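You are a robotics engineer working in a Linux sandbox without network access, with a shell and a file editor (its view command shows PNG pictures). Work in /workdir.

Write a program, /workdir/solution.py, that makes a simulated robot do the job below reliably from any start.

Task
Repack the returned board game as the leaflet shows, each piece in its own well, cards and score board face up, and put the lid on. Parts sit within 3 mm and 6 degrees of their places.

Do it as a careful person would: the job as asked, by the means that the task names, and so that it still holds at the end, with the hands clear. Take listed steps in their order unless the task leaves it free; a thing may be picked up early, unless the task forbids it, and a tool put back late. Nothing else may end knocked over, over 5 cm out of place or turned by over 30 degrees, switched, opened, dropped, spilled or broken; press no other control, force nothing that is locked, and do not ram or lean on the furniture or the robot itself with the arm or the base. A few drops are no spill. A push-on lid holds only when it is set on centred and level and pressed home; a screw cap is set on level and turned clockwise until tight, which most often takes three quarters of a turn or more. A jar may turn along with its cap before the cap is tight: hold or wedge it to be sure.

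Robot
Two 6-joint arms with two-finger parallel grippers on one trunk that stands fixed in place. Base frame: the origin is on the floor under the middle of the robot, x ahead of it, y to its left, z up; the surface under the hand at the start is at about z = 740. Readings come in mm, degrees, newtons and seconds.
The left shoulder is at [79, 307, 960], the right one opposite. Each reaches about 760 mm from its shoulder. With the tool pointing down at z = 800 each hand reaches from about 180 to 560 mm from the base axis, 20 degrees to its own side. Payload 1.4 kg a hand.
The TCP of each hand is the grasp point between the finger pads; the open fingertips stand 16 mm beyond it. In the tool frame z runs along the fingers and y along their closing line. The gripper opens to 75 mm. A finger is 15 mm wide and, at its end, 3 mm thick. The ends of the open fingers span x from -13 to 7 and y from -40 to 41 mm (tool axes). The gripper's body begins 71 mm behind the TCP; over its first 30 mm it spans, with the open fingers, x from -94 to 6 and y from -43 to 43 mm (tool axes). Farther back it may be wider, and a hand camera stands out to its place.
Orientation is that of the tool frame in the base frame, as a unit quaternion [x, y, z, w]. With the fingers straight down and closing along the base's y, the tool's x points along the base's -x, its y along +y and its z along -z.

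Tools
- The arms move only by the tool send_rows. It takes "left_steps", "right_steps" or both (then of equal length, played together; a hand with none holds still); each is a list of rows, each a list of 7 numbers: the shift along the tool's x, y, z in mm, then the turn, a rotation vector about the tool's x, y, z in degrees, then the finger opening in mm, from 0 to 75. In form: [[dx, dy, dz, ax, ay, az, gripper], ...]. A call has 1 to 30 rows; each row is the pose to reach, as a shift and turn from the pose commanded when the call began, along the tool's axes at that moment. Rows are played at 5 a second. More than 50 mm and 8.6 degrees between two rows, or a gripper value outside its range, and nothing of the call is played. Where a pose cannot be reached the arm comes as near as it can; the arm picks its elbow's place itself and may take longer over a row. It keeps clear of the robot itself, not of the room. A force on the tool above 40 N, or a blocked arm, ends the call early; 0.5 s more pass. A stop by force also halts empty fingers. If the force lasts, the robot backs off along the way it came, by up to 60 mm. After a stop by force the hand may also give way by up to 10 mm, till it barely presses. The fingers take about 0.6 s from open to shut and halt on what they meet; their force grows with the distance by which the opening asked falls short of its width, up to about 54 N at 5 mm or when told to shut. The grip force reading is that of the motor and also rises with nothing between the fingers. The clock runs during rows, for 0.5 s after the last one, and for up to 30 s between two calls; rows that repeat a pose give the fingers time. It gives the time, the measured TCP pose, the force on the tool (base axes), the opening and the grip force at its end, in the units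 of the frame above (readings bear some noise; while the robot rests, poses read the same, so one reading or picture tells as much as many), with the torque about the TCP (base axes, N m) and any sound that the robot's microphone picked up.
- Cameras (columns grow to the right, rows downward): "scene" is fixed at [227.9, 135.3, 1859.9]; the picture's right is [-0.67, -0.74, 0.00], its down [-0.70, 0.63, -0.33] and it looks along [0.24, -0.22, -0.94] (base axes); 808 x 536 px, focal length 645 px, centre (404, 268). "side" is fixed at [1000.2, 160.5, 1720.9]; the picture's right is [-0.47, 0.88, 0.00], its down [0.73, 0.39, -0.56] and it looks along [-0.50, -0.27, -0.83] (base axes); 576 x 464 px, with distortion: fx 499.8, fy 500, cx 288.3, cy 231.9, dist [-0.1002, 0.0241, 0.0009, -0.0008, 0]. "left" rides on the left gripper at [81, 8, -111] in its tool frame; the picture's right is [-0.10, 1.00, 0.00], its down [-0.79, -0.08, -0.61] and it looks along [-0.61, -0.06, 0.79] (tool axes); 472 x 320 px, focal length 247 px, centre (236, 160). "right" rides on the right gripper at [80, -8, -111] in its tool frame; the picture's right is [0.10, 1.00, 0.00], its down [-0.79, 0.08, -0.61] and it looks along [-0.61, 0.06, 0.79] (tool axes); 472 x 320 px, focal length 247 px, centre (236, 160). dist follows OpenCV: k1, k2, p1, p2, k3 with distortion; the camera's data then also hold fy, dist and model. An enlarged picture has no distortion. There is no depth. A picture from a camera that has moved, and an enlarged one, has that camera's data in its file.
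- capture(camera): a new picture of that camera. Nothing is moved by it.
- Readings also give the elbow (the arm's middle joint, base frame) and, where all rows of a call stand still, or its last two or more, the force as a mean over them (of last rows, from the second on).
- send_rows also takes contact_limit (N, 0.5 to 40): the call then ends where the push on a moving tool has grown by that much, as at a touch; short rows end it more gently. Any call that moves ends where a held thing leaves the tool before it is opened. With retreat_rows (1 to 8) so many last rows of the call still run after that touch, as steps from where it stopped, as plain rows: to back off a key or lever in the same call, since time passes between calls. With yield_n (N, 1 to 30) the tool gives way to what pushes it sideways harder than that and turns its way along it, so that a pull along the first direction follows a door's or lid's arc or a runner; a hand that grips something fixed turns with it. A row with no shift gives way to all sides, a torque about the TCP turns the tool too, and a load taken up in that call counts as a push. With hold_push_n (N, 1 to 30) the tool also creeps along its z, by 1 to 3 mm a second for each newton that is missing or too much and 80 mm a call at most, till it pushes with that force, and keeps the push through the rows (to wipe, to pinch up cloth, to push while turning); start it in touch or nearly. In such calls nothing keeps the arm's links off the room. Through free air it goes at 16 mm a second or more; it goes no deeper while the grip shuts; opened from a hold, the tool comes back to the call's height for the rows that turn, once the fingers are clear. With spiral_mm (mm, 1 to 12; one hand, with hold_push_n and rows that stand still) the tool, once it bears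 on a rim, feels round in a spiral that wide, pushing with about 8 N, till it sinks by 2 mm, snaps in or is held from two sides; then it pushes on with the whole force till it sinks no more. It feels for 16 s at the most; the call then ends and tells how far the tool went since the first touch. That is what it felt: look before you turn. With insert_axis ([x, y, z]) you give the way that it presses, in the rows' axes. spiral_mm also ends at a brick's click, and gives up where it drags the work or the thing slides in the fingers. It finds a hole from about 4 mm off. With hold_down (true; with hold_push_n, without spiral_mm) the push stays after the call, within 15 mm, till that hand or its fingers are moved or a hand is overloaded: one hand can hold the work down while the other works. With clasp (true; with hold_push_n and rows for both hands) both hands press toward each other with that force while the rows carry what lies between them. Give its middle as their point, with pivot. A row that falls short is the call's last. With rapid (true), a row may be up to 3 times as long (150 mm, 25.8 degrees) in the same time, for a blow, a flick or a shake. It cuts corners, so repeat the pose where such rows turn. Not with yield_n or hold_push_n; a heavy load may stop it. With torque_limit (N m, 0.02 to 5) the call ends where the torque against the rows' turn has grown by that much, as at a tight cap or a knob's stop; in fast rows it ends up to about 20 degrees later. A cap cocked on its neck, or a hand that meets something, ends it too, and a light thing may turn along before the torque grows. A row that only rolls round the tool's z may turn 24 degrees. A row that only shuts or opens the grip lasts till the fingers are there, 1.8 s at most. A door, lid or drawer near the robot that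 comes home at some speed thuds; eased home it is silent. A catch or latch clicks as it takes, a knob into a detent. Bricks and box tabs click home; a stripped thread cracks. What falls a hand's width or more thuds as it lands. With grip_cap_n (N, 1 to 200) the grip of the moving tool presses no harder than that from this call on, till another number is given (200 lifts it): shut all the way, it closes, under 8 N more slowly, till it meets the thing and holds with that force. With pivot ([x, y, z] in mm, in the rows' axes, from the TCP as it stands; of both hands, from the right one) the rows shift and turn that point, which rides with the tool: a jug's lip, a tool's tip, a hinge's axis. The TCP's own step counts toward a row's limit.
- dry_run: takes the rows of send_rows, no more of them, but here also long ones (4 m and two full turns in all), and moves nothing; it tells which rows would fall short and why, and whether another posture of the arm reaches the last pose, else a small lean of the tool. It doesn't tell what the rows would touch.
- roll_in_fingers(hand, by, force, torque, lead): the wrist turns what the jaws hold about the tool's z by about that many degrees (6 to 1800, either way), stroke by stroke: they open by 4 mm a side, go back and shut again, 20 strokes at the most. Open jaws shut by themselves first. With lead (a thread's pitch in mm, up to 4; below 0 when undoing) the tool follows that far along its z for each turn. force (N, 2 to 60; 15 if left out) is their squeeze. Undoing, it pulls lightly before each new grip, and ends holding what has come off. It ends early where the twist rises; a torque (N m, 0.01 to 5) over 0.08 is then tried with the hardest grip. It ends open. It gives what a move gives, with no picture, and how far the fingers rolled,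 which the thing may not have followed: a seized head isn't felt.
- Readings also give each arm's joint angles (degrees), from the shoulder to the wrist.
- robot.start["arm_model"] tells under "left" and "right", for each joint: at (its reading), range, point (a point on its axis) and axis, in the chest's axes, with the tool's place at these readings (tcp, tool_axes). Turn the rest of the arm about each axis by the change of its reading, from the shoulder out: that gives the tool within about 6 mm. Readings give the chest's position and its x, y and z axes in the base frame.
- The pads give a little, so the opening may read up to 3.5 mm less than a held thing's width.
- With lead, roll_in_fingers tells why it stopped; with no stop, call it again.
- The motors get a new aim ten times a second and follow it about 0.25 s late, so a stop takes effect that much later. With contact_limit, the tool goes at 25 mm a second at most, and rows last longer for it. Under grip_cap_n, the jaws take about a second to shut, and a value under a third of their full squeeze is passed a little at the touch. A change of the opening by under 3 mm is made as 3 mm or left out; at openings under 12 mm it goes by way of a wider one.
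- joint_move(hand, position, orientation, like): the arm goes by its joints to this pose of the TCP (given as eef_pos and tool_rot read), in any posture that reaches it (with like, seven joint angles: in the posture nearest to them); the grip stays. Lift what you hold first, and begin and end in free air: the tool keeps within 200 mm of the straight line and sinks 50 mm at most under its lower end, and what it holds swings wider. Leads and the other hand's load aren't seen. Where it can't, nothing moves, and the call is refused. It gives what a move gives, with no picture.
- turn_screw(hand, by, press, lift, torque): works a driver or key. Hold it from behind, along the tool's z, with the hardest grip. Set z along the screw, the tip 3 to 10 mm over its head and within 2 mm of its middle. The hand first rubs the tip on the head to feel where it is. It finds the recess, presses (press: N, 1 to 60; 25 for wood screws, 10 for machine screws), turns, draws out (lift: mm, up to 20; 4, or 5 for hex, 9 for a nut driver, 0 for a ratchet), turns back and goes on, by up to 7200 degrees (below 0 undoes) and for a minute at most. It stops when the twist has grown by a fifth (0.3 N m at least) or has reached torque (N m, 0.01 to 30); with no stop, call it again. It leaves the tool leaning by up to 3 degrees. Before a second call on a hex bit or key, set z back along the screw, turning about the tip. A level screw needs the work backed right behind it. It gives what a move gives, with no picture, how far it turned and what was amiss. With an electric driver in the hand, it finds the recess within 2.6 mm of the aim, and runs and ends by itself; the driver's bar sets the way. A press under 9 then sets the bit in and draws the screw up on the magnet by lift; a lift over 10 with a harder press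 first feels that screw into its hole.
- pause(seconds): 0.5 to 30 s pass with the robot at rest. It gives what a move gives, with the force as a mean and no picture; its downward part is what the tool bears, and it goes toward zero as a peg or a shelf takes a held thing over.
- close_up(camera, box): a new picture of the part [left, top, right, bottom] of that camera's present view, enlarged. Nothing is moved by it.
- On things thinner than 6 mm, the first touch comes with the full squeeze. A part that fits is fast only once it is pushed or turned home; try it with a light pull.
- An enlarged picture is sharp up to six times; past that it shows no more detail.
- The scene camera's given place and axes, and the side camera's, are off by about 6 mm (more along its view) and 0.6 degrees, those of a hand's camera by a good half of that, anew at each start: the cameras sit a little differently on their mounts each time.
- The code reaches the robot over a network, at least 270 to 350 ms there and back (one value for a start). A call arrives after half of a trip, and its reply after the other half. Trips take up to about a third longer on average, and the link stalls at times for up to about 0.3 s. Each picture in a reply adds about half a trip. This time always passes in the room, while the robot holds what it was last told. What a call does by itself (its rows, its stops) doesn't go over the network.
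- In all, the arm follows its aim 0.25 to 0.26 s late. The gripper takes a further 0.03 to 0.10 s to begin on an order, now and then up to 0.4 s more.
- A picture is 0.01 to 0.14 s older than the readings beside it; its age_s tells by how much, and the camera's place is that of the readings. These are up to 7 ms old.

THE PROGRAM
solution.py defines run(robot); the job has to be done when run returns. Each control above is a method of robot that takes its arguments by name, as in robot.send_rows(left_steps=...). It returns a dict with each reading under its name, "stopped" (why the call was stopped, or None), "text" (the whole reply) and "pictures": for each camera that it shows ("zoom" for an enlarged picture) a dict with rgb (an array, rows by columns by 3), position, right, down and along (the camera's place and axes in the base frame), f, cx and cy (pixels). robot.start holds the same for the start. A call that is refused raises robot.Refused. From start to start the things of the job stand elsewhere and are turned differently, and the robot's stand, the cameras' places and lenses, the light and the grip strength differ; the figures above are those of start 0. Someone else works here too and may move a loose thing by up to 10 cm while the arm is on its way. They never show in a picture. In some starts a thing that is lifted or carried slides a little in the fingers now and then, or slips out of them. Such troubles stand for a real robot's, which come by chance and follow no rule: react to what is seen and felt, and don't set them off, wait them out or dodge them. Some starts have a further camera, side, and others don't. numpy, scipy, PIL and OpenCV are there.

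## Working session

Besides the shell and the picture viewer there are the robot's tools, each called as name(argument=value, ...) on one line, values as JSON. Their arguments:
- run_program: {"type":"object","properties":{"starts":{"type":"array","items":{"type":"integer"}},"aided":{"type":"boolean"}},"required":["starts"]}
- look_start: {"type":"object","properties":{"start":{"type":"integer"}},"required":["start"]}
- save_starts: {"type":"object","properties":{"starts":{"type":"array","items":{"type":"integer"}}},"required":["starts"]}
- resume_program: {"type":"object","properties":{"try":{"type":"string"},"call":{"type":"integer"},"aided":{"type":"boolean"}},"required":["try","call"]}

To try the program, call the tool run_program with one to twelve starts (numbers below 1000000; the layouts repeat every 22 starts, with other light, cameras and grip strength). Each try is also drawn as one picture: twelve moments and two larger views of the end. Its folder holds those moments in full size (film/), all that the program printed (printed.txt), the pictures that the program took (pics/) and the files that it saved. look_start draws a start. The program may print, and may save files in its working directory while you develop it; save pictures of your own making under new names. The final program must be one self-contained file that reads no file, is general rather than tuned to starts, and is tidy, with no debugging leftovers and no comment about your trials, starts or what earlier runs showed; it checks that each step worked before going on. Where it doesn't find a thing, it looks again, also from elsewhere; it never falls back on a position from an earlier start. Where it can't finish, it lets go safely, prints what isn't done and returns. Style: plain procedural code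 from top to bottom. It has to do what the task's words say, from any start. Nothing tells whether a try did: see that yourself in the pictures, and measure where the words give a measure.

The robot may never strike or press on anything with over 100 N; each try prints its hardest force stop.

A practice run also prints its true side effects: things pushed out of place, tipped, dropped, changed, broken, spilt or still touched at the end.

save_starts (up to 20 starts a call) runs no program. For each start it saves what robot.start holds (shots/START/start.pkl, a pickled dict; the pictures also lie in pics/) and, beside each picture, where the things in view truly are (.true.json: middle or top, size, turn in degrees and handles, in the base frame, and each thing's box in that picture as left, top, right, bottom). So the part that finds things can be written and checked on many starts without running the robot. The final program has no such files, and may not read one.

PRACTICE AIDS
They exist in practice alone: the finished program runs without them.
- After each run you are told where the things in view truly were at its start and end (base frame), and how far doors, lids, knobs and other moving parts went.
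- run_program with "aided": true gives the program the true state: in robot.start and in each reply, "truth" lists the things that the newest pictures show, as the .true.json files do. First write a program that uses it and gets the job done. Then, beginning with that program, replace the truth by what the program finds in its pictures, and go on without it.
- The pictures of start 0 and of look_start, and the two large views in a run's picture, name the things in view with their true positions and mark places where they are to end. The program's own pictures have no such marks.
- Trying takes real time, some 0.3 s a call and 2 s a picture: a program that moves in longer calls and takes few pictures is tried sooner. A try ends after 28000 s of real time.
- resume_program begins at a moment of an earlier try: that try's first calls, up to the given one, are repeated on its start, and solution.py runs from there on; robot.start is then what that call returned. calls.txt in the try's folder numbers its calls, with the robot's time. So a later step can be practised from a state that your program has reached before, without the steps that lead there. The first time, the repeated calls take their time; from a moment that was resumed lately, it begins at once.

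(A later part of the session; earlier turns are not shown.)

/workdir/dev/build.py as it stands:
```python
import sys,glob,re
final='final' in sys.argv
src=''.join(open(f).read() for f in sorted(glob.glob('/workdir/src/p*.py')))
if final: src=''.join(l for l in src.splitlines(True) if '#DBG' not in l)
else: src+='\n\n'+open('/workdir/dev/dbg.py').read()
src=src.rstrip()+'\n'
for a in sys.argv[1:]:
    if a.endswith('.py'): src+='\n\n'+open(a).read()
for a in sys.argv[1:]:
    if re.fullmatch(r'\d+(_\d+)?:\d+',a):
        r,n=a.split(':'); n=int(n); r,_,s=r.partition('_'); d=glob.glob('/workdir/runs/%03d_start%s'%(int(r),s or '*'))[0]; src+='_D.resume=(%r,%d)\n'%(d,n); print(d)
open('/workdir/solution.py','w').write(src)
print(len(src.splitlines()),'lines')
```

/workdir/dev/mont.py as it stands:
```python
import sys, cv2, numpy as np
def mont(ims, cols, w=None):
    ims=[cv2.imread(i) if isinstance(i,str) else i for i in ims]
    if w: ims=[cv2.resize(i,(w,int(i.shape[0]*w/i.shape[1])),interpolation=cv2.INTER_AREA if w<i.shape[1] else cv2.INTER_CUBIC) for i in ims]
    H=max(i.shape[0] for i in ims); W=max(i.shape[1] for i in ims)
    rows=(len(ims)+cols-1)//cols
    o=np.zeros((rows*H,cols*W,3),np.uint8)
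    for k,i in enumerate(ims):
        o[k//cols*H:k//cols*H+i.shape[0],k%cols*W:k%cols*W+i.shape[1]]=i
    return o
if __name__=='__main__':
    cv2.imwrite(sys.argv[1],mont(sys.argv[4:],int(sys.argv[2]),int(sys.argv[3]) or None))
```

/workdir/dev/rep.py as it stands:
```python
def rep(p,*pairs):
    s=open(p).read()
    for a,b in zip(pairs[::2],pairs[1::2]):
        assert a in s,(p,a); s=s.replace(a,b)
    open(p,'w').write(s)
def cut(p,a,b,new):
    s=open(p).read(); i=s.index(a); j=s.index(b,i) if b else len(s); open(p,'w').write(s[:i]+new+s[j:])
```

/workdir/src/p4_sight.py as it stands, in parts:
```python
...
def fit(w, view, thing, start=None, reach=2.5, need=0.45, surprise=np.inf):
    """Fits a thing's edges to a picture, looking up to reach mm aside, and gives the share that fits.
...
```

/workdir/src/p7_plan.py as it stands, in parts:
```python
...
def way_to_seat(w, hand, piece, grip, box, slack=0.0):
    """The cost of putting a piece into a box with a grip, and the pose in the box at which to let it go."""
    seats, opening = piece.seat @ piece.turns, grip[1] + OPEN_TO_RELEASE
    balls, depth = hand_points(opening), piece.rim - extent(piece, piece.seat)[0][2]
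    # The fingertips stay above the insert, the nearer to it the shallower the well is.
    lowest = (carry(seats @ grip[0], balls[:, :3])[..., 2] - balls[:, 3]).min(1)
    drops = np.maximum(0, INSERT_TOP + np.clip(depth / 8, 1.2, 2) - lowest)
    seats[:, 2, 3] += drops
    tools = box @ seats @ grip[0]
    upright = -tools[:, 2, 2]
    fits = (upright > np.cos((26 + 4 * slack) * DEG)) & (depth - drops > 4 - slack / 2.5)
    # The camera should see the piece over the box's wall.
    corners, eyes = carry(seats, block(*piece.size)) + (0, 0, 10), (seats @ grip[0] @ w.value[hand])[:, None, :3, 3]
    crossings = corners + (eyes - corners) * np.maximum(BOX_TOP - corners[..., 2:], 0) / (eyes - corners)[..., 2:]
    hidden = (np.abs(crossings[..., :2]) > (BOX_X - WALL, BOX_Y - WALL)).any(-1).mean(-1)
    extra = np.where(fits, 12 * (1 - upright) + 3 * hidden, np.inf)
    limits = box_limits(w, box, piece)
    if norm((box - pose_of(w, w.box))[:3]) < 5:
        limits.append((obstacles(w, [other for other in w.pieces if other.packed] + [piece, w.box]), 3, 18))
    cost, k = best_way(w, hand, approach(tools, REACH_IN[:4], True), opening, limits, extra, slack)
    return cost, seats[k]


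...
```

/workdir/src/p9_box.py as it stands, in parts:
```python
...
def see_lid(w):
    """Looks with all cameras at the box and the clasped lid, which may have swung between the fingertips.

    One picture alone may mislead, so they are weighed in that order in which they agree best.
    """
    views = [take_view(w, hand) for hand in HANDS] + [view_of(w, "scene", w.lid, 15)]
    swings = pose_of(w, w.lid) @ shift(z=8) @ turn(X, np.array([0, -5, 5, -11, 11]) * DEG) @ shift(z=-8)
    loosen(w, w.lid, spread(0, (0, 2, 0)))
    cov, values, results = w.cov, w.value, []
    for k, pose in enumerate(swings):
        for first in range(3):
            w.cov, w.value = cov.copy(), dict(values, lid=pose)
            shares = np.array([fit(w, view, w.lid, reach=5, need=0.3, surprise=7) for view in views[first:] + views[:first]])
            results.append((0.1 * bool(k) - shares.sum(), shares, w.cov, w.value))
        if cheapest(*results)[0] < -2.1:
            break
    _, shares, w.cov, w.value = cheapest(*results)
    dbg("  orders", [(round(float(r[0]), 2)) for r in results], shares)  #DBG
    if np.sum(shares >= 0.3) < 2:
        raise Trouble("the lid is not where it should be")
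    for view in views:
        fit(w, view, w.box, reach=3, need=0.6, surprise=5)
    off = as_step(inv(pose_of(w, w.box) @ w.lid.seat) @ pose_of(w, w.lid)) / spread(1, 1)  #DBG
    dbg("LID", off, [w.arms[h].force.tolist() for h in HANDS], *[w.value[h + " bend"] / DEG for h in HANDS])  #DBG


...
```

```bash
cd /workdir && cat > dev/e.py <<'EOF'
from rep import *
rep('src/p7_plan.py', "(depth - drops > 4 - slack / 2.5)", "(depth - drops > 4 - slack / 1.25)")
rep('src/p9_box.py', """            shares = np.array([fit(w, view, w.lid, reach=5, need=0.3, surprise=7) for view in views[first:] + views[:first]])
""", """            order = views[first:] + views[:first]
            shares = np.array([fit(w, view, w.lid, reach=5, need=0.3, surprise=7) for view in order])
""")
EOF
python dev/e.py; grep -n "^SLACK" src/*.py; python dev/build.py 59_125:673; grep -n "== state" runs/059_start125/log.txt | tail -12
```

```text
src/p5_motion.py:54:SLACK = 2.5
/workdir/runs/059_start125
2627 lines
525:== state 506
551:== state 535
577:== state 564
609:== state 606
671:== state 656
683:== state 673
762:== state 734
842:== state 795
923:== state 856
1003:== state 917
1053:== state 961
1133:== state 1022
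```

resume_program(try="059_start125", call=673)

```text
start 125: the program ran to its end; ended at 1178 s after 66 calls; force stops 0; side effects: none; picture: runs/060_start125/film.png
truly, at the start (base frame, mm): blue game box middle [426.0, 55.0, 764.0], turned 19.0 degrees; game pawn middle [626.0, 378.0, 756.0], turned -77.0 degrees; game pawn middle [688.0, 9.0, 756.0], turned 32.0 degrees; game pawn middle [550.0, 434.0, 756.0], turned -61.0 degrees; game pawn middle [533.0, 495.0, 756.0], turned -56.0 degrees; game die middle [420.0, 500.0, 749.0], turned 169.0 degrees; game die middle [494.0, 234.0, 749.0], turned 2.0 degrees; sand timer middle [577.0, 326.0, 775.0], turned -13.0 degrees; token tub middle [372.0, 233.0, 753.0], turned -123.0 degrees; card pack middle [569.0, 212.0, 749.0], turned -85.0 degrees; card pack middle [489.0, 363.0, 749.0], turned 55.0 degrees; score board middle [436.0, -228.0, 746.0], turned -95.0 degrees; picture lid middle [600.0, -310.0, 756.0], turned 91.0 degrees
truly, at the end (base frame, mm): blue game box middle [311.0, -3.0, 764.0], turned 90.0 degrees; game pawn middle [354.0, -88.0, 761.0], turned -94.0 degrees; game pawn middle [354.0, -57.0, 761.0], turned -72.0 degrees; game pawn middle [354.0, -26.0, 761.0], turned 14.0 degrees; game pawn middle [354.0, 5.0, 761.0], turned 80.0 degrees; game die middle [361.0, 79.0, 762.0], turned 90.0 degrees; game die middle [361.0, 43.0, 762.0], turned 0.0 degrees; sand timer middle [328.0, 60.0, 761.0], turned -180.0 degrees; token tub middle [280.0, 77.0, 759.0], turned 148.0 degrees; card pack middle [278.0, -66.0, 763.0], turned -90.0 degrees; card pack middle [279.0, 12.0, 763.0], turned -91.0 degrees; score board middle [278.0, -2.0, 778.0], turned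 89.0 degrees; picture lid middle [312.0, -3.0, 774.0], turned 90.0 degrees
The game is packed and its lid is on.
```

```bash
cd /workdir && python dev/build.py && cat runs/060_start125/log.txt | cut -c1-220 | tail -70; grep -n -i "slid\|TROUBLE\|PACK" runs/059_start127/log.txt | cut -c1-200 | grep -v "slide?" | head -60
```

```text
2626 lines
  fit 155 left lid f247 n78 share 0.28 step [ 0.53  2.97 -3.48] [ 1.06  0.85 -3.93] chi 3.5 REJECT
  fit 156 right lid f247 n84 share 0.33 step [-1.98 -0.65 -1.  ] [ 0.11 -4.38  0.3 ] chi 2.1 
  fit 157 scene lid f2019 n152 share 0.99 step [ 0.98  0.82 -0.2 ] [-0.18 -0.78 -0.06] chi 2.0 
  fit 158 right lid f247 n84 share 0.33 step [-1.98 -0.65 -1.  ] [ 0.11 -4.38  0.3 ] chi 2.1 
  fit 159 scene lid f2019 n152 share 0.99 step [ 0.98  0.82 -0.2 ] [-0.18 -0.78 -0.06] chi 2.0 
  fit 160 left lid f247 n71 share 0.45 step [ 0.32 -0.21 -0.28] [-0.   -0.51 -0.36] chi 1.9 
  fit 161 scene lid f2019 n152 share 0.99 step [0.13 0.49 0.21] [ 0.35 -5.71  0.14] chi 2.4 
  fit 162 left lid f247 n70 share 0.44 step [-0.49 -0.02 -0.86] [-0.27 -0.16 -0.31] chi 1.5 
  fit 163 right lid f247 n81 share 0.44 step [-0.67 -0.52 -0.68] [-0.05 -0.2   0.16] chi 1.0 
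  orders [-1.87, -1.85, -1.77, -1.82, -1.69, -1.76, -1.75, -1.75, -1.76, -0.43, -1.58, -1.77, -1.51, -1.68, -1.77] [0.47 0.42 0.98]
  fit 164 left box f247 n29 share 1.00 step [ 0.04 -0.62  0.02] [-0.01  0.    0.37] chi 0.4 
  fit 165 right box f247 n33 share 1.00 step [0.12 0.12 0.09] [ 0.04  0.05 -0.16] chi 0.5 
  fit 166 scene box f2019 n47 share 0.28 step [ 1.22 -0.03  0.  ] [ 0.   -0.    0.06] chi 0.4 REJECT
LID [ 0.5  -4.94 16.48  4.7  -0.05  0.02] [[-4.6, 5.4, -1.1], [-5.1, -4.6, -0.3]] [ 0.25 -0.14 -0.17  1.04  1.11  0.29] [ 0.14 -0.06 -0.06  0.34  0.88  0.1 ] t=1137/393
  fit 167 left lid f247 n72 share 0.44 step [-0.3   0.02  0.1 ] [-0.43 -0.65  0.26] chi 0.7 
  fit 168 right lid f247 n82 share 0.45 step [ 0.65 -0.35 -0.18] [ 0.16  0.24 -0.27] chi 0.6 
  fit 169 scene lid f2037 n153 share 0.99 step [-0.53 -0.29  0.11] [ 0.12  0.33 -0.06] chi 1.3 
  fit 170 right lid f247 n83 share 0.42 step [ 0.52 -0.12  0.89] [ 0.35 -0.46 -0.05] chi 0.7 
  fit 171 scene lid f2037 n154 share 0.99 step [-0.61  0.01  0.26] [0.13 0.31 0.07] chi 0.9 
  fit 172 left lid f247 n72 share 0.44 step [-0.25  0.8  -1.69] [-0.02 -0.12 -0.16] chi 1.4 
  fit 173 scene lid f2037 n153 share 0.99 step [-0.48 -0.29  0.1 ] [0.21 0.17 0.02] chi 0.5 
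  fit 174 left lid f247 n71 share 0.45 step [ 0.32  0.65 -0.74] [-0.11 -0.32 -0.17] chi 1.4 
  fit 175 right lid f247 n84 share 0.43 step [ 0.66 -0.04  0.49] [ 0.14 -0.37  0.06] chi 1.0 
  fit 176 left lid f247 n74 share 0.46 step [-1.02 -0.2  -0.34] [-0.39  3.81  0.66] chi 2.0 
  fit 177 right lid f247 n81 share 0.46 step [ 0.11 -0.09  0.05] [ 0.1   0.89 -0.69] chi 1.0 
  fit 178 scene lid f2037 n153 share 0.99 step [-0.9  -0.28  0.12] [ 0.14  0.39 -0.03] chi 1.6 
  fit 179 right lid f247 n81 share 0.46 step [ 0.22 -0.04 -0.03] [ 0.03  4.42 -0.13] chi 2.0 
  fit 180 scene lid f2037 n153 share 0.99 step [-1.38 -0.25  0.59] [0.23 0.53 0.14] chi 1.6 
  fit 181 left lid f247 n72 share 0.46 step [-0.15  0.71 -1.4 ] [ 0.01 -0.13 -0.14] chi 1.2 
  fit 182 scene lid f2037 n153 share 0.99 step [-1.15 -0.36 -0.05] [0.29 5.04 0.06] chi 2.5 
  fit 183 left lid f247 n73 share 0.45 step [ 0.22  0.74 -0.92] [-0.04 -0.26 -0.15] chi 1.3 
  fit 184 right lid f247 n84 share 0.43 step [0.71 0.12 0.78] [ 0.1  -0.3   0.02] chi 0.9 
  fit 185 left lid f247 n71 share 0.45 step [ 0.31  0.73 -0.17] [ 0.05 -4.62 -0.6 ] chi 2.3 
  fit 186 right lid f247 n81 share 0.46 step [ 1.1  -0.65 -0.24] [-0.11 -0.87  0.58] chi 1.1 
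  fit 187 scene lid f2037 n153 share 0.99 step [-0.14 -0.31  0.1 ] [ 0.05  0.21 -0.01] chi 0.9 
  fit 188 right lid f247 n81 share 0.26 step [ 0.92 -0.59  0.13] [ 0.22 -3.37  0.46] chi 1.7 REJECT
  fit 189 scene lid f2037 n163 share 0.99 step [ 0.3  -0.39 -0.09] [ 0.22 -5.07  0.  ] chi 2.4 
  fit 190 left lid f247 n72 share 0.46 step [ 0.26  0.68 -0.7 ] [-0.11 -0.18 -0.11] chi 1.1 
  fit 191 scene lid f2037 n163 share 0.99 step [ 0.3  -0.39 -0.09] [ 0.22 -5.07  0.  ] chi 2.4 
  fit 192 left lid f247 n72 share 0.46 step [ 0.26  0.68 -0.7 ] [-0.11 -0.18 -0.11] chi 1.1 
  fit 193 right lid f247 n84 share 0.43 step [0.76 0.12 0.7 ] [ 0.2  -0.27  0.  ] chi 0.9 
  fit 194 left lid f247 n75 share 0.47 step [-1.35 -1.57  0.73] [-1.88  7.6   2.3 ] chi 4.9 
  fit 195 right lid f247 n83 share 0.45 step [-0.37  0.35 -0.65] [ 0.78  3.19 -2.37] chi 3.8 
  fit 196 scene lid f2037 n152 share 0.99 step [-1.51 -0.47  0.2 ] [ 0.26  0.62 -0.17] chi 2.6 
  fit 197 right lid f247 n79 share 0.32 step [-0.68  0.93  0.53] [ 0.83  8.49 -1.44] chi 4.3 
  fit 198 scene lid f2037 n155 share 0.97 step [-1.86 -0.58  0.5 ] [-0.09  2.61  1.47] chi 3.1 
  fit 199 left lid f247 n72 share 0.46 step [-0.17  0.74 -1.44] [-0.06 -0.11 -0.14] chi 1.3 
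  fit 200 scene lid f2037 n156 share 0.99 step [-1.9  -0.51 -0.44] [ 0.38 10.77  0.11] chi 5.2 
  fit 201 left lid f247 n72 share 0.46 step [ 0.21  0.79 -0.87] [-0.09 -0.12 -0.08] chi 1.0 
  fit 202 right lid f247 n81 share 0.46 step [0.74 0.21 0.75] [-0.08 -0.13 -0.03] chi 0.7 
  fit 203 left lid f247 n43 share 0.21 step [-2.57 -0.2  -1.33] [-1.32  2.9  -0.47] chi 2.4 REJECT
  fit 204 right lid f247 n38 share 0.32 step [-0.63 -0.67 -1.18] [1.77 1.3  0.57] chi 2.5 
  fit 205 scene lid f2037 n149 share 0.49 step [ 2.11  0.97 -0.59] [-0.12 -0.44 -0.29] chi 2.0 
  fit 206 right lid f247 n38 share 0.32 step [-0.63 -0.67 -1.18] [1.77 1.3  0.57] chi 2.5 
  fit 207 scene lid f2037 n149 share 0.49 step [ 2.11  0.97 -0.59] [-0.12 -0.44 -0.29] chi 2.0 
  fit 208 left lid f247 n41 share 0.12 step [-0.23 -0.47 -0.05] [-0.27  0.08 -0.06] chi 0.5 REJECT
  fit 209 scene lid f2037 n166 share 0.99 step [ 1.13 -0.39 -0.24] [  0.17 -11.02  -0.02] chi 5.2 
  fit 210 left lid f247 n72 share 0.44 step [ 0.38  0.63 -0.48] [-0.19 -0.2  -0.11] chi 1.2 
  fit 211 right lid f247 n83 share 0.42 step [0.73 0.06 0.52] [ 0.23 -0.33  0.04] chi 1.0 
  orders [-1.88, -1.85, -1.87, -1.8, -1.8, -1.77, -1.79, -1.61, -1.77, -1.81, -1.65, -1.8, -0.92, -0.83, -1.75] [0.44 0.45 0.99]
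  fit 212 left box f247 n30 share 1.00 step [ 0.17 -0.08  0.1 ] [-0.03  0.03  0.12] chi 0.6 
  fit 213 right box f247 n34 share 1.00 step [0.25 0.5  0.39] [ 0.11  0.08 -0.2 ] chi 1.2 
  fit 214 scene box f2037 n48 share 0.00 step [ 0. -0.  0.] [-0.  0. -0.] chi 0.0 REJECT
LID [ 0.06 -3.43  4.78  0.05 -0.19  0.26] [[5.6, 2.6, -2.6], [1.8, -1.8, -1.9]] [ 0.3  -0.15 -0.19  1.12  1.05  0.33] [ 0.16 -0.05 -0.06  0.4   0.88  0.04] t=1143/400
  fit 215 left lid f304 n198 share 0.96 step [ 0.71  0.72 -3.46] [-0.04 -0.28  0.32] chi 1.0 
  play left t=1167 err [-2.14 -0.17 11.46] F [-2.1, 0.2, 22.5] 
PRESS [-2.1  0.2 22.5] [ 0.14 -1.04  3.57] t=1167/407
  fit 216 left lid f302 n194 share 0.95 step [-1.57 -1.56  0.93] [-0.2  -0.13 -0.19] chi 1.0 
  fit 217 scene lid f1975 n238 share 0.95 step [1.02 0.8  0.3 ] [-0.2   0.32 -0.1 ] chi 2.1 
HOME 1.0535498110373283 0.379183712941676 t=1176/411
11:search scene orange card pack [622. -66. 749.] -> orange card pack [('orange card pack', [0.87])]
12:  fit 6 scene orange card pack f4414 n258 share 0.99 step [-0.93 -0.48 -0.92] [0.04 0.16 2.73] chi 1.2 
13:search scene purple card pack [634. 144. 749.] -> purple card pack [('purple card pack', [0.85])]
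14:  fit 7 scene purple card pack f4419 n259 share 0.99 step [ 1.34 -1.05 -0.96] [-0.06  0.02 -1.69] chi 0.7 
60:    orange card pack (array([635.02, -69.34, 748.99]), np.float64(77.1), np.float64(1.0)) 
61:    purple card pack (array([644.35, 142.74, 748.98]), np.float64(46.2), np.float64(1.0)) 
99:PACK orange card pack inf None None t=208/120
100:STAGE orange card pack 2.2 right [ 410. -240.  749.] t=208/121
101:  again orange card pack [0.88, 0.89] [0.99, 0.99, 0.99]
102:  fit 54 right orange card pack f620 n250 share 0.99 step [ 0.59 -1.93 -0.73] [-0.2  -0.03 -0.37] chi 0.9 
103:  fit 55 right orange card pack f775 n123 share 0.85 step [-1.49  2.57  0.02] [-0.02  0.18  0.32] chi 1.8 
104:  fit 56 right orange card pack f732 n105 share 0.73 step [-0.22  0.14 -0.34] [0.01 0.15 0.04] chi 0.8 
107:  fit 57 right orange card pack f647 n103 share 0.83 step [-0.32 -0.01  0.19] [ 0.5   0.28 -0.35] chi 0.9 
109:  fit 58 right orange card pack f647 n103 share 0.84 step [-0.32 -0.04  0.18] [ 0.46  0.35 -0.52] chi 1.0 
110:  fit 59 right orange card pack f646 n103 share 0.89 step [ 0.19  0.17 -0.11] [ 0.06 -0.11 -0.24] chi 0.4 
112:  fit 60 right orange card pack f646 n103 share 0.88 step [ 0.1   0.15 -0.08] [ 0.14 -0.14 -0.07] chi 0.7 
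114:  fit 61 right orange card pack f576 n132 share 0.98 step [-0.83  0.13  0.07] [-0.11  0.24 -0.38] chi 1.1 
116:PACK orange card pack 0.2 right 10.0 t=249/135
117:  again orange card pack [0.87, 0.87] [0.99, 0.99, 0.99]
118:  fit 62 right orange card pack f539 n269 share 0.99 step [ 1.33  0.8  -0.05] [0.33 0.07 0.37] chi 1.4 
119:  fit 63 right orange card pack f619 n245 share 0.89 step [-0.05  0.53  0.15] [ 0.06 -0.03  0.01] chi 0.6 
120:  fit 64 right orange card pack f592 n237 share 0.85 step [ 0.28 -0.03  0.22] [-0.04 -0.05 -0.02] chi 0.5 
123:  fit 65 right orange card pack f514 n190 share 0.93 step [0.02 0.11 0.88] [-0.16  0.02 -0.41] chi 0.7 
125:  fit 66 right orange card pack f514 n190 share 0.93 step [0.06 0.06 0.82] [-0.17  0.04 -0.41] chi 1.0 
126:  fit 67 right orange card pack f512 n189 share 0.99 step [ 0.01 -0.18  0.2 ] [-0.1  -0.06 -0.02] chi 0.1 
128:  fit 68 right orange card pack f512 n189 share 0.99 step [ 0.   -0.12  0.13] [-0.1  -0.06 -0.01] chi 0.4 
131:  fit 71 right orange card pack f437 n189 share 0.98 step [ 0.02 -0.11  0.07] [ 0.08 -0.06 -0.  ] chi 0.5 
134:  fit 73 right orange card pack f436 n153 share 0.98 step [ 0.01 -0.02  0.03] [-0.11  0.09  0.06] chi 0.5 
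139:  fit 77 right orange card pack f575 n219 share 0.86 step [-0.39 -0.1   0.51] [-0.05 -0.16 -0.4 ] chi 0.7 
140:SEAT orange card pack True 0.86 [ 0.1  -0.39  0.49]  t=289/153
142:PACK purple card pack inf None None t=289/153
143:STAGE purple card pack 2.1 left [370. 400. 749.] t=289/153
144:  again purple card pack [0.85, 0.8] [0.99, 0.99, 0.99]
145:  fit 78 left purple card pack f605 n260 share 0.99 step [-1.03  1.65 -1.43] [0.26 0.13 0.22] chi 1.2 
146:  fit 79 left purple card pack f746 n128 share 0.98 step [-1.65 -1.95 -0.19] [ 0.16  0.31 -0.17] chi 2.5 
147:  fit 80 left purple card pack f703 n107 share 0.92 step [-0.24 -0.49 -0.14] [0.08 0.07 0.03] chi 0.9 
150:  fit 81 left purple card pack f622 n109 share 0.81 step [-4.88  4.57  0.17] [0.83 0.46 0.33] chi 2.3 
152:SLID [ 4.82  0.03 -0.51 -0.44  0.9  -0.05] t=317/165
153:  fit 82 left purple card pack f605 n109 share 0.83 step [ 0.03  0.07 -0.03] [ 0.22 -0.01  0.33] chi 0.6 
155:  fit 83 left purple card pack f605 n109 share 0.84 step [-0.01  0.04 -0.01] [0.08 0.   0.12] chi 0.3 
156:  fit 84 left purple card pack f605 n109 share 0.93 step [ 0.06 -0.14 -0.3 ] [-0.91 -0.13 -0.28] chi 0.5 
158:  fit 85 left purple card pack f605 n109 share 0.93 step [ 0.03 -0.12 -0.3 ] [-0.91 -0.06 -0.14] chi 1.7 
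160:  fit 86 left purple card pack f533 n240 share 0.80 step [ 0.48 -0.79  1.2 ] [-0.04  0.2  -0.73] chi 1.9 
162:PACK purple card pack 0.0 left 0.0 t=338/174
163:  again purple card pack [0.84, 0.84] [0.89, 0.89, 0.89]
164:  fit 87 left purple card pack f524 n276 share 0.89 step [-1.6   0.65 -0.19] [-0.01  0.27 -0.18] chi 1.1 
165:  fit 88 left purple card pack f581 n255 share 0.99 step [-0.37  0.49  0.03] [0.   0.22 0.01] chi 1.4 
166:  fit 89 left purple card pack f537 n251 share 0.94 step [-0.24 -0.55  0.27] [ 0.01  0.12 -0.03] chi 1.2 
169:  fit 90 left purple card pack f470 n198 share 0.98 step [ 0.92 -0.01  0.81] [-0.31 -0.16 -0.49] chi 0.9 
171:  fit 91 left purple card pack f470 n198 share 0.98 step [ 0.93 -0.02  0.79] [-0.34 -0.16 -0.49] chi 1.4 
172:  fit 92 left purple card pack f471 n198 share 0.97 step [ 0.01 -0.05 -0.  ] [-0.18  0.08 -0.03] chi 0.1 
174:  fit 93 left purple card pack f471 n198 share 0.98 step [ 0.01 -0.04  0.02] [-0.17  0.05 -0.02] chi 0.3 
177:  fit 96 left purple card pack f404 n198 share 0.96 step [ 0.01 -0.02 -0.02] [-0.02 -0.03  0.01] chi 0.1 
180:  fit 98 left purple card pack f404 n165 share 0.90 step [ 0.   -0.01 -0.01] [ 0.03 -0.02 -0.01] chi 0.1 
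185:  fit 102 left purple card pack f553 n230 share 0.89 step [0.33 0.42 0.36] [0.48 0.12 0.68] chi 0.8 
186:SEAT purple card pack True 0.89 [-0.42  0.32  0.34]  t=378/193
188:PACK tub 2.6 left 20.0 t=378/194
220:PACK timer 0.2 left 10.0 t=436/224
230:TROUBLE the timer is not held so that it can go into its well t=457/231
235:    orange card pack (array([340.25,  25.77, 762.44]), np.float64(-90.2), np.float64(1.0)) packed
```

```bash
cd /workdir && grep -n "TROUBLE\|PACK\|STAGE\|SLID" runs/059_start127/log.txt | cut -c1-200 | grep -v "^[0-9]*:    " | sed -n 8,70p
```

```text
162:PACK purple card pack 0.0 left 0.0 t=338/174
188:PACK tub 2.6 left 20.0 t=378/194
220:PACK timer 0.2 left 10.0 t=436/224
230:TROUBLE the timer is not held so that it can go into its well t=457/231
252:PACK timer 0.2 left 10.0 t=477/240
278:PACK first die 0.2 left 10.0 t=516/260
304:PACK second die 2.8 left 10.0 t=555/279
330:PACK green pawn 0.7 left 10.0 t=598/298
353:SLID? lost
359:SLID [-1.09  0.07 -1.57 -0.61  4.42  3.54] t=640/324
369:SLID? lost
385:SLID? lost
399:SLID? lost
400:TROUBLE the green pawn keeps sliding in the fingers t=684/347
421:PACK green pawn 0.2 left 10.0 t=704/357
441:SLID? lost
454:SLID? lost
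467:SLID? lost
484:SLID? lost
490:SLID [-1.71  0.02 -0.61  0.    5.06 -0.05] t=791/403
491:TROUBLE the green pawn keeps sliding in the fingers t=795/404
512:PACK green pawn 0.5 left 10.0 t=819/415
528:SLID? lost
549:SLID? lost
574:PACK red pawn 0.0 left 0.0 t=903/458
600:PACK blue pawn 0.0 left 0.0 t=945/479
626:PACK yellow pawn inf None None t=990/501
627:STAGE yellow pawn 1.5 left [410. 360. 756.] t=990/501
643:PACK yellow pawn 0.0 left 0.0 t=1029/517
703:PACK score board inf None None t=1088/548
704:STAGE score board inf None None t=1088/548
748:PACK score board inf None None t=1148/586
749:STAGE score board 1.6 right [ 290. -400.  746.] t=1148/586
758:SLID [ 4.09 -0.17  1.89 -0.06  0.73 -0.48] t=1168/594
805:PACK score board 0.0 right 0.0 t=1204/611
```

```bash
cd /workdir && sed -n 330,400p runs/059_start127/log.txt | cut -c1-200; cat dev/m.sh
```

```text
PACK green pawn 0.7 left 10.0 t=598/298
  again green pawn [0.91, 0.85] [0.99, 0.99, 0.99]
  fit 177 left green pawn f938 n118 share 0.99 step [ 1.14 -1.32 -0.23] [ 0.1  -0.27 -0.02] chi 1.3 
  fit 178 left green pawn f1298 n123 share 0.98 step [-0.23  0.11  0.  ] [-0.04  0.02 -0.01] chi 0.4 
  fit 179 left green pawn f1144 n104 share 0.92 step [ 0.53 -0.3  -0.04] [ 0.04 -0.17 -0.02] chi 1.0 
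  grip error [-0.36 -1.07 -0.22  0.3   0.25  0.14]
  width 12.5 14
  fit 180 left green pawn f884 n60 share 1.00 step [0.17 0.   1.04] [-0.94  0.63 -0.  ] chi 0.6 
  slide? 1.0 1.0 60 60 [-0.09 -0.15 -1.07 -0.07  1.13 -0.01] 1.1
  fit 181 left green pawn f884 n60 share 1.00 step [0.3  0.15 0.59] [-1.04  0.71 -0.  ] chi 1.1 
  fit 182 left green pawn f874 n60 share 0.83 step [-1.08  1.18  0.76] [-4.27 -4.08  0.01] chi 1.1 
  slide? 1.0 0.83 60 50 [ 2.49  0.11 -0.28  0.22 -5.9   0.04] 6.7
  fit 183 left green pawn f874 n60 share 1.00 step [-0.02  0.    0.16] [-0.21 -0.21  0.  ] chi 0.4 
  fit 184 left box f247 n274 share 0.90 step [-0.19 -0.57  0.26] [-0.15  0.02 -0.19] chi 1.2 
  fit 185 left box f247 n217 share 0.94 step [ 0.24 -0.83  0.22] [-0.13 -0.03 -0.1 ] chi 1.1 
  fit 186 left green pawn f670 n62 share 0.69 step [-0.52  0.03 -0.04] [-0.03  2.45 -0.01] chi 3.2 
  fit 187 left box f670 n87 share 0.76 step [0.9  0.02 0.13] [-0.01 -0.19  0.05] chi 1.7 
  look [-2.45 -0.86  0.9 ] [-0.86 -1.66  1.54] [-3.9  4.8  1.5]
  fit 188 left green pawn f665 n60 share 0.73 step [ 0.36 -0.19 -0.09] [-0.41 -1.4   0.  ] chi 1.9 
  fit 189 left box f665 n113 share 0.83 step [ 0.18 -0.69  0.63] [-0.13 -0.1  -0.11] chi 1.1 
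  look [ 1.6  -0.05  1.07] [-0.5   0.54  2.17] [ 5.1 -5.1 -2.2]
  fit 190 left green pawn f669 n20 share 0.00 step [-0.74  0.79 -1.33] [-0.5  -0.61 -0.01] chi 5.3 REJECT
  fit 191 left green pawn f669 n20 share 0.20 step [ 0.18  0.95 -1.56] [-1.53 -0.91 -0.04] chi 2.3 REJECT
SLID? lost
  fit 192 left green pawn f874 n59 share 0.83 step [-1.09  1.21  0.78] [-2.98 -5.34 -0.05] chi 1.1 
  slide? 0.83 0.83 50 49 [ 2.52 -0.07 -0.33 -1.52 -5.91 -0.32] 2.6
  fit 193 left green pawn f874 n60 share 0.83 step [-0.45  0.65 -0.82] [-2.77 -4.52 -0.05] chi 2.2 
  fit 194 left green pawn f909 n61 share 1.00 step [ 1.25 -2.79  0.92] [-13.79  -0.16   0.77] chi 1.7 
  slide? 0.0 1.0 0 61 [-1.09  0.07 -1.57 -0.61  4.42  3.54] 256.4
SLID [-1.09  0.07 -1.57 -0.61  4.42  3.54] t=640/324
  fit 195 left green pawn f874 n61 share 1.00 step [-0.1   0.09  0.28] [-0.04 -0.07 -0.  ] chi 0.1 
  slide? 1.0 1.0 61 61 [ 0.2   0.03 -0.24  0.   -0.08  0.  ] 0.1
  fit 196 left green pawn f874 n61 share 1.00 step [-0.07  0.07  0.18] [-0.02 -0.03  0.  ] chi 0.1 
  fit 197 left green pawn f873 n61 share 1.00 step [-0.03  0.   -0.04] [0.11 0.15 0.  ] chi 0.1 
  slide? 1.0 1.0 61 61 [-0.01 -0.01  0.04  0.02  0.18  0.  ] 0.2
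  fit 198 left green pawn f873 n61 share 1.00 step [-0.03  0.   -0.05] [0.09 0.13 0.  ] chi 0.2 
  fit 199 left box f247 n286 share 0.95 step [ 0.15 -0.37  0.4 ] [-0.09 -0.04 -0.18] chi 1.3 
  fit 200 left box f247 n235 share 0.94 step [0.88 0.13 0.21] [-0.06 -0.04  0.09] chi 1.3 
  fit 201 left green pawn f668 n64 share 0.00 step [-0.75 -0.03  0.  ] [-0.48  3.75  0.04] chi 4.9 REJECT
SLID? lost
  fit 202 left green pawn f872 n61 share 1.00 step [-0.01  0.03  0.09] [-0.07 -0.1   0.  ] chi 0.1 
  slide? 1.0 1.0 61 61 [ 0.05  0.02 -0.08 -0.01 -0.12 -0.  ] 0.1
  fit 203 left green pawn f872 n61 share 1.00 step [0.   0.02 0.05] [-0.05 -0.08  0.  ] chi 0.1 
  fit 204 left green pawn f872 n61 share 1.00 step [-0.02  0.02  0.07] [0.02 0.03 0.  ] chi 0.0 
  slide? 1.0 1.0 61 61 [ 0.04 -0.   -0.07  0.    0.03  0.  ] 0.1
  fit 205 left green pawn f872 n61 share 1.00 step [-0.01  0.    0.03] [0.02 0.03 0.  ] chi 0.1 
  fit 206 left box f247 n286 share 0.93 step [-0.02 -0.99  0.2 ] [-0.13 -0.04 -0.18] chi 1.3 
  fit 207 left box f247 n239 share 0.94 step [ 0.07 -0.07  0.21] [-0.03  0.   -0.02] chi 0.4 
  fit 208 left green pawn f668 n63 share 0.71 step [-0.41  0.2   0.31] [0.22 1.45 0.02] chi 2.0 
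  fit 209 left box f668 n88 share 0.77 step [ 1.72 -0.56  0.86] [-0.1  -0.35  0.  ] chi 2.5 
  look [-2.84  0.41  0.74] [-0.47 -1.73  2.25] [-1.6  2.3 -1.9]
  fit 210 left green pawn f662 n61 share 0.69 step [ 0.22 -0.1  -0.24] [ 0.13 -0.53 -0.01] chi 0.9 
  fit 211 left box f662 n98 share 0.84 step [-0.28 -0.36  0.1 ] [-0.07  0.05 -0.15] chi 1.1 
  look [0.33 1.38 1.01] [-0.22  0.91  2.02] [ 5.4 -5.4 -2.2]
  fit 212 left green pawn f664 n67 share 0.00 step [-0.8   0.1  -0.07] [0.47 4.21 0.09] chi 5.2 REJECT
SLID? lost
  fit 213 left green pawn f866 n59 share 1.00 step [0.1  0.02 0.41] [-0.66 -1.34 -0.04] chi 0.3 
  slide? 1.0 1.0 59 59 [ 0.18  0.04 -0.37 -0.37 -1.45 -0.06] 1.1
  fit 214 left green pawn f866 n59 share 1.00 step [ 0.16 -0.04  0.21] [-0.52 -1.17 -0.03] chi 1.1 
  fit 215 left green pawn f872 n61 share 1.00 step [-0.03  0.01 -0.05] [0.06 0.16 0.  ] chi 0.0 
  slide? 1.0 1.0 61 61 [-0.   -0.    0.05  0.06  0.16  0.01] 0.2
  fit 216 left green pawn f872 n61 share 1.00 step [-0.03  0.01 -0.04] [0.05 0.14 0.  ] chi 0.2 
  fit 217 left box f247 n302 share 0.95 step [-0.06  0.31 -0.25] [ 0.01  0.05 -0.08] chi 0.9 
  fit 218 left box f247 n237 share 0.96 step [ 0.26 -0.05  0.16] [-0.02 -0.03 -0.05] chi 0.7 
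  fit 219 left green pawn f667 n61 share 0.75 step [-0.11  0.08  0.02] [0.24 0.46 0.  ] chi 0.7 
  fit 220 left box f667 n94 share 0.81 step [ 0.09 -0.19  0.16] [-0.06 -0.   -0.02] chi 0.5 
  look [0.02 0.27 0.55] [-0.62  0.45  1.73] [-0.1  1.3  3.8]
  fit 221 left green pawn f665 n19 share 0.00 step [-0.75  0.84 -1.09] [-0.82 -0.78 -0.01] chi 5.1 REJECT
  fit 222 left green pawn f665 n19 share 0.47 step [-0.49  0.85 -2.06] [-1.65 -1.42 -0.01] chi 2.0 REJECT
SLID? lost
TROUBLE the green pawn keeps sliding in the fingers t=684/347
# usage: m.sh run_start cols width n n n
r=${1%%_*}; s=${1#*_}; d=$(ls -d /workdir/runs/$(printf %03d $r)_start$s); c=$2; t=$3; shift 3
python /workdir/dev/mont.py /workdir/v/a.png $c $t $(for n in "$@"; do printf "$d/dbg/%04d.jpg " $n; done)
```

```bash
cd /workdir && sh dev/m.sh 59_127 3 480 183 186 188 190 201 208 212 219 221
```

```text
(no output)
```

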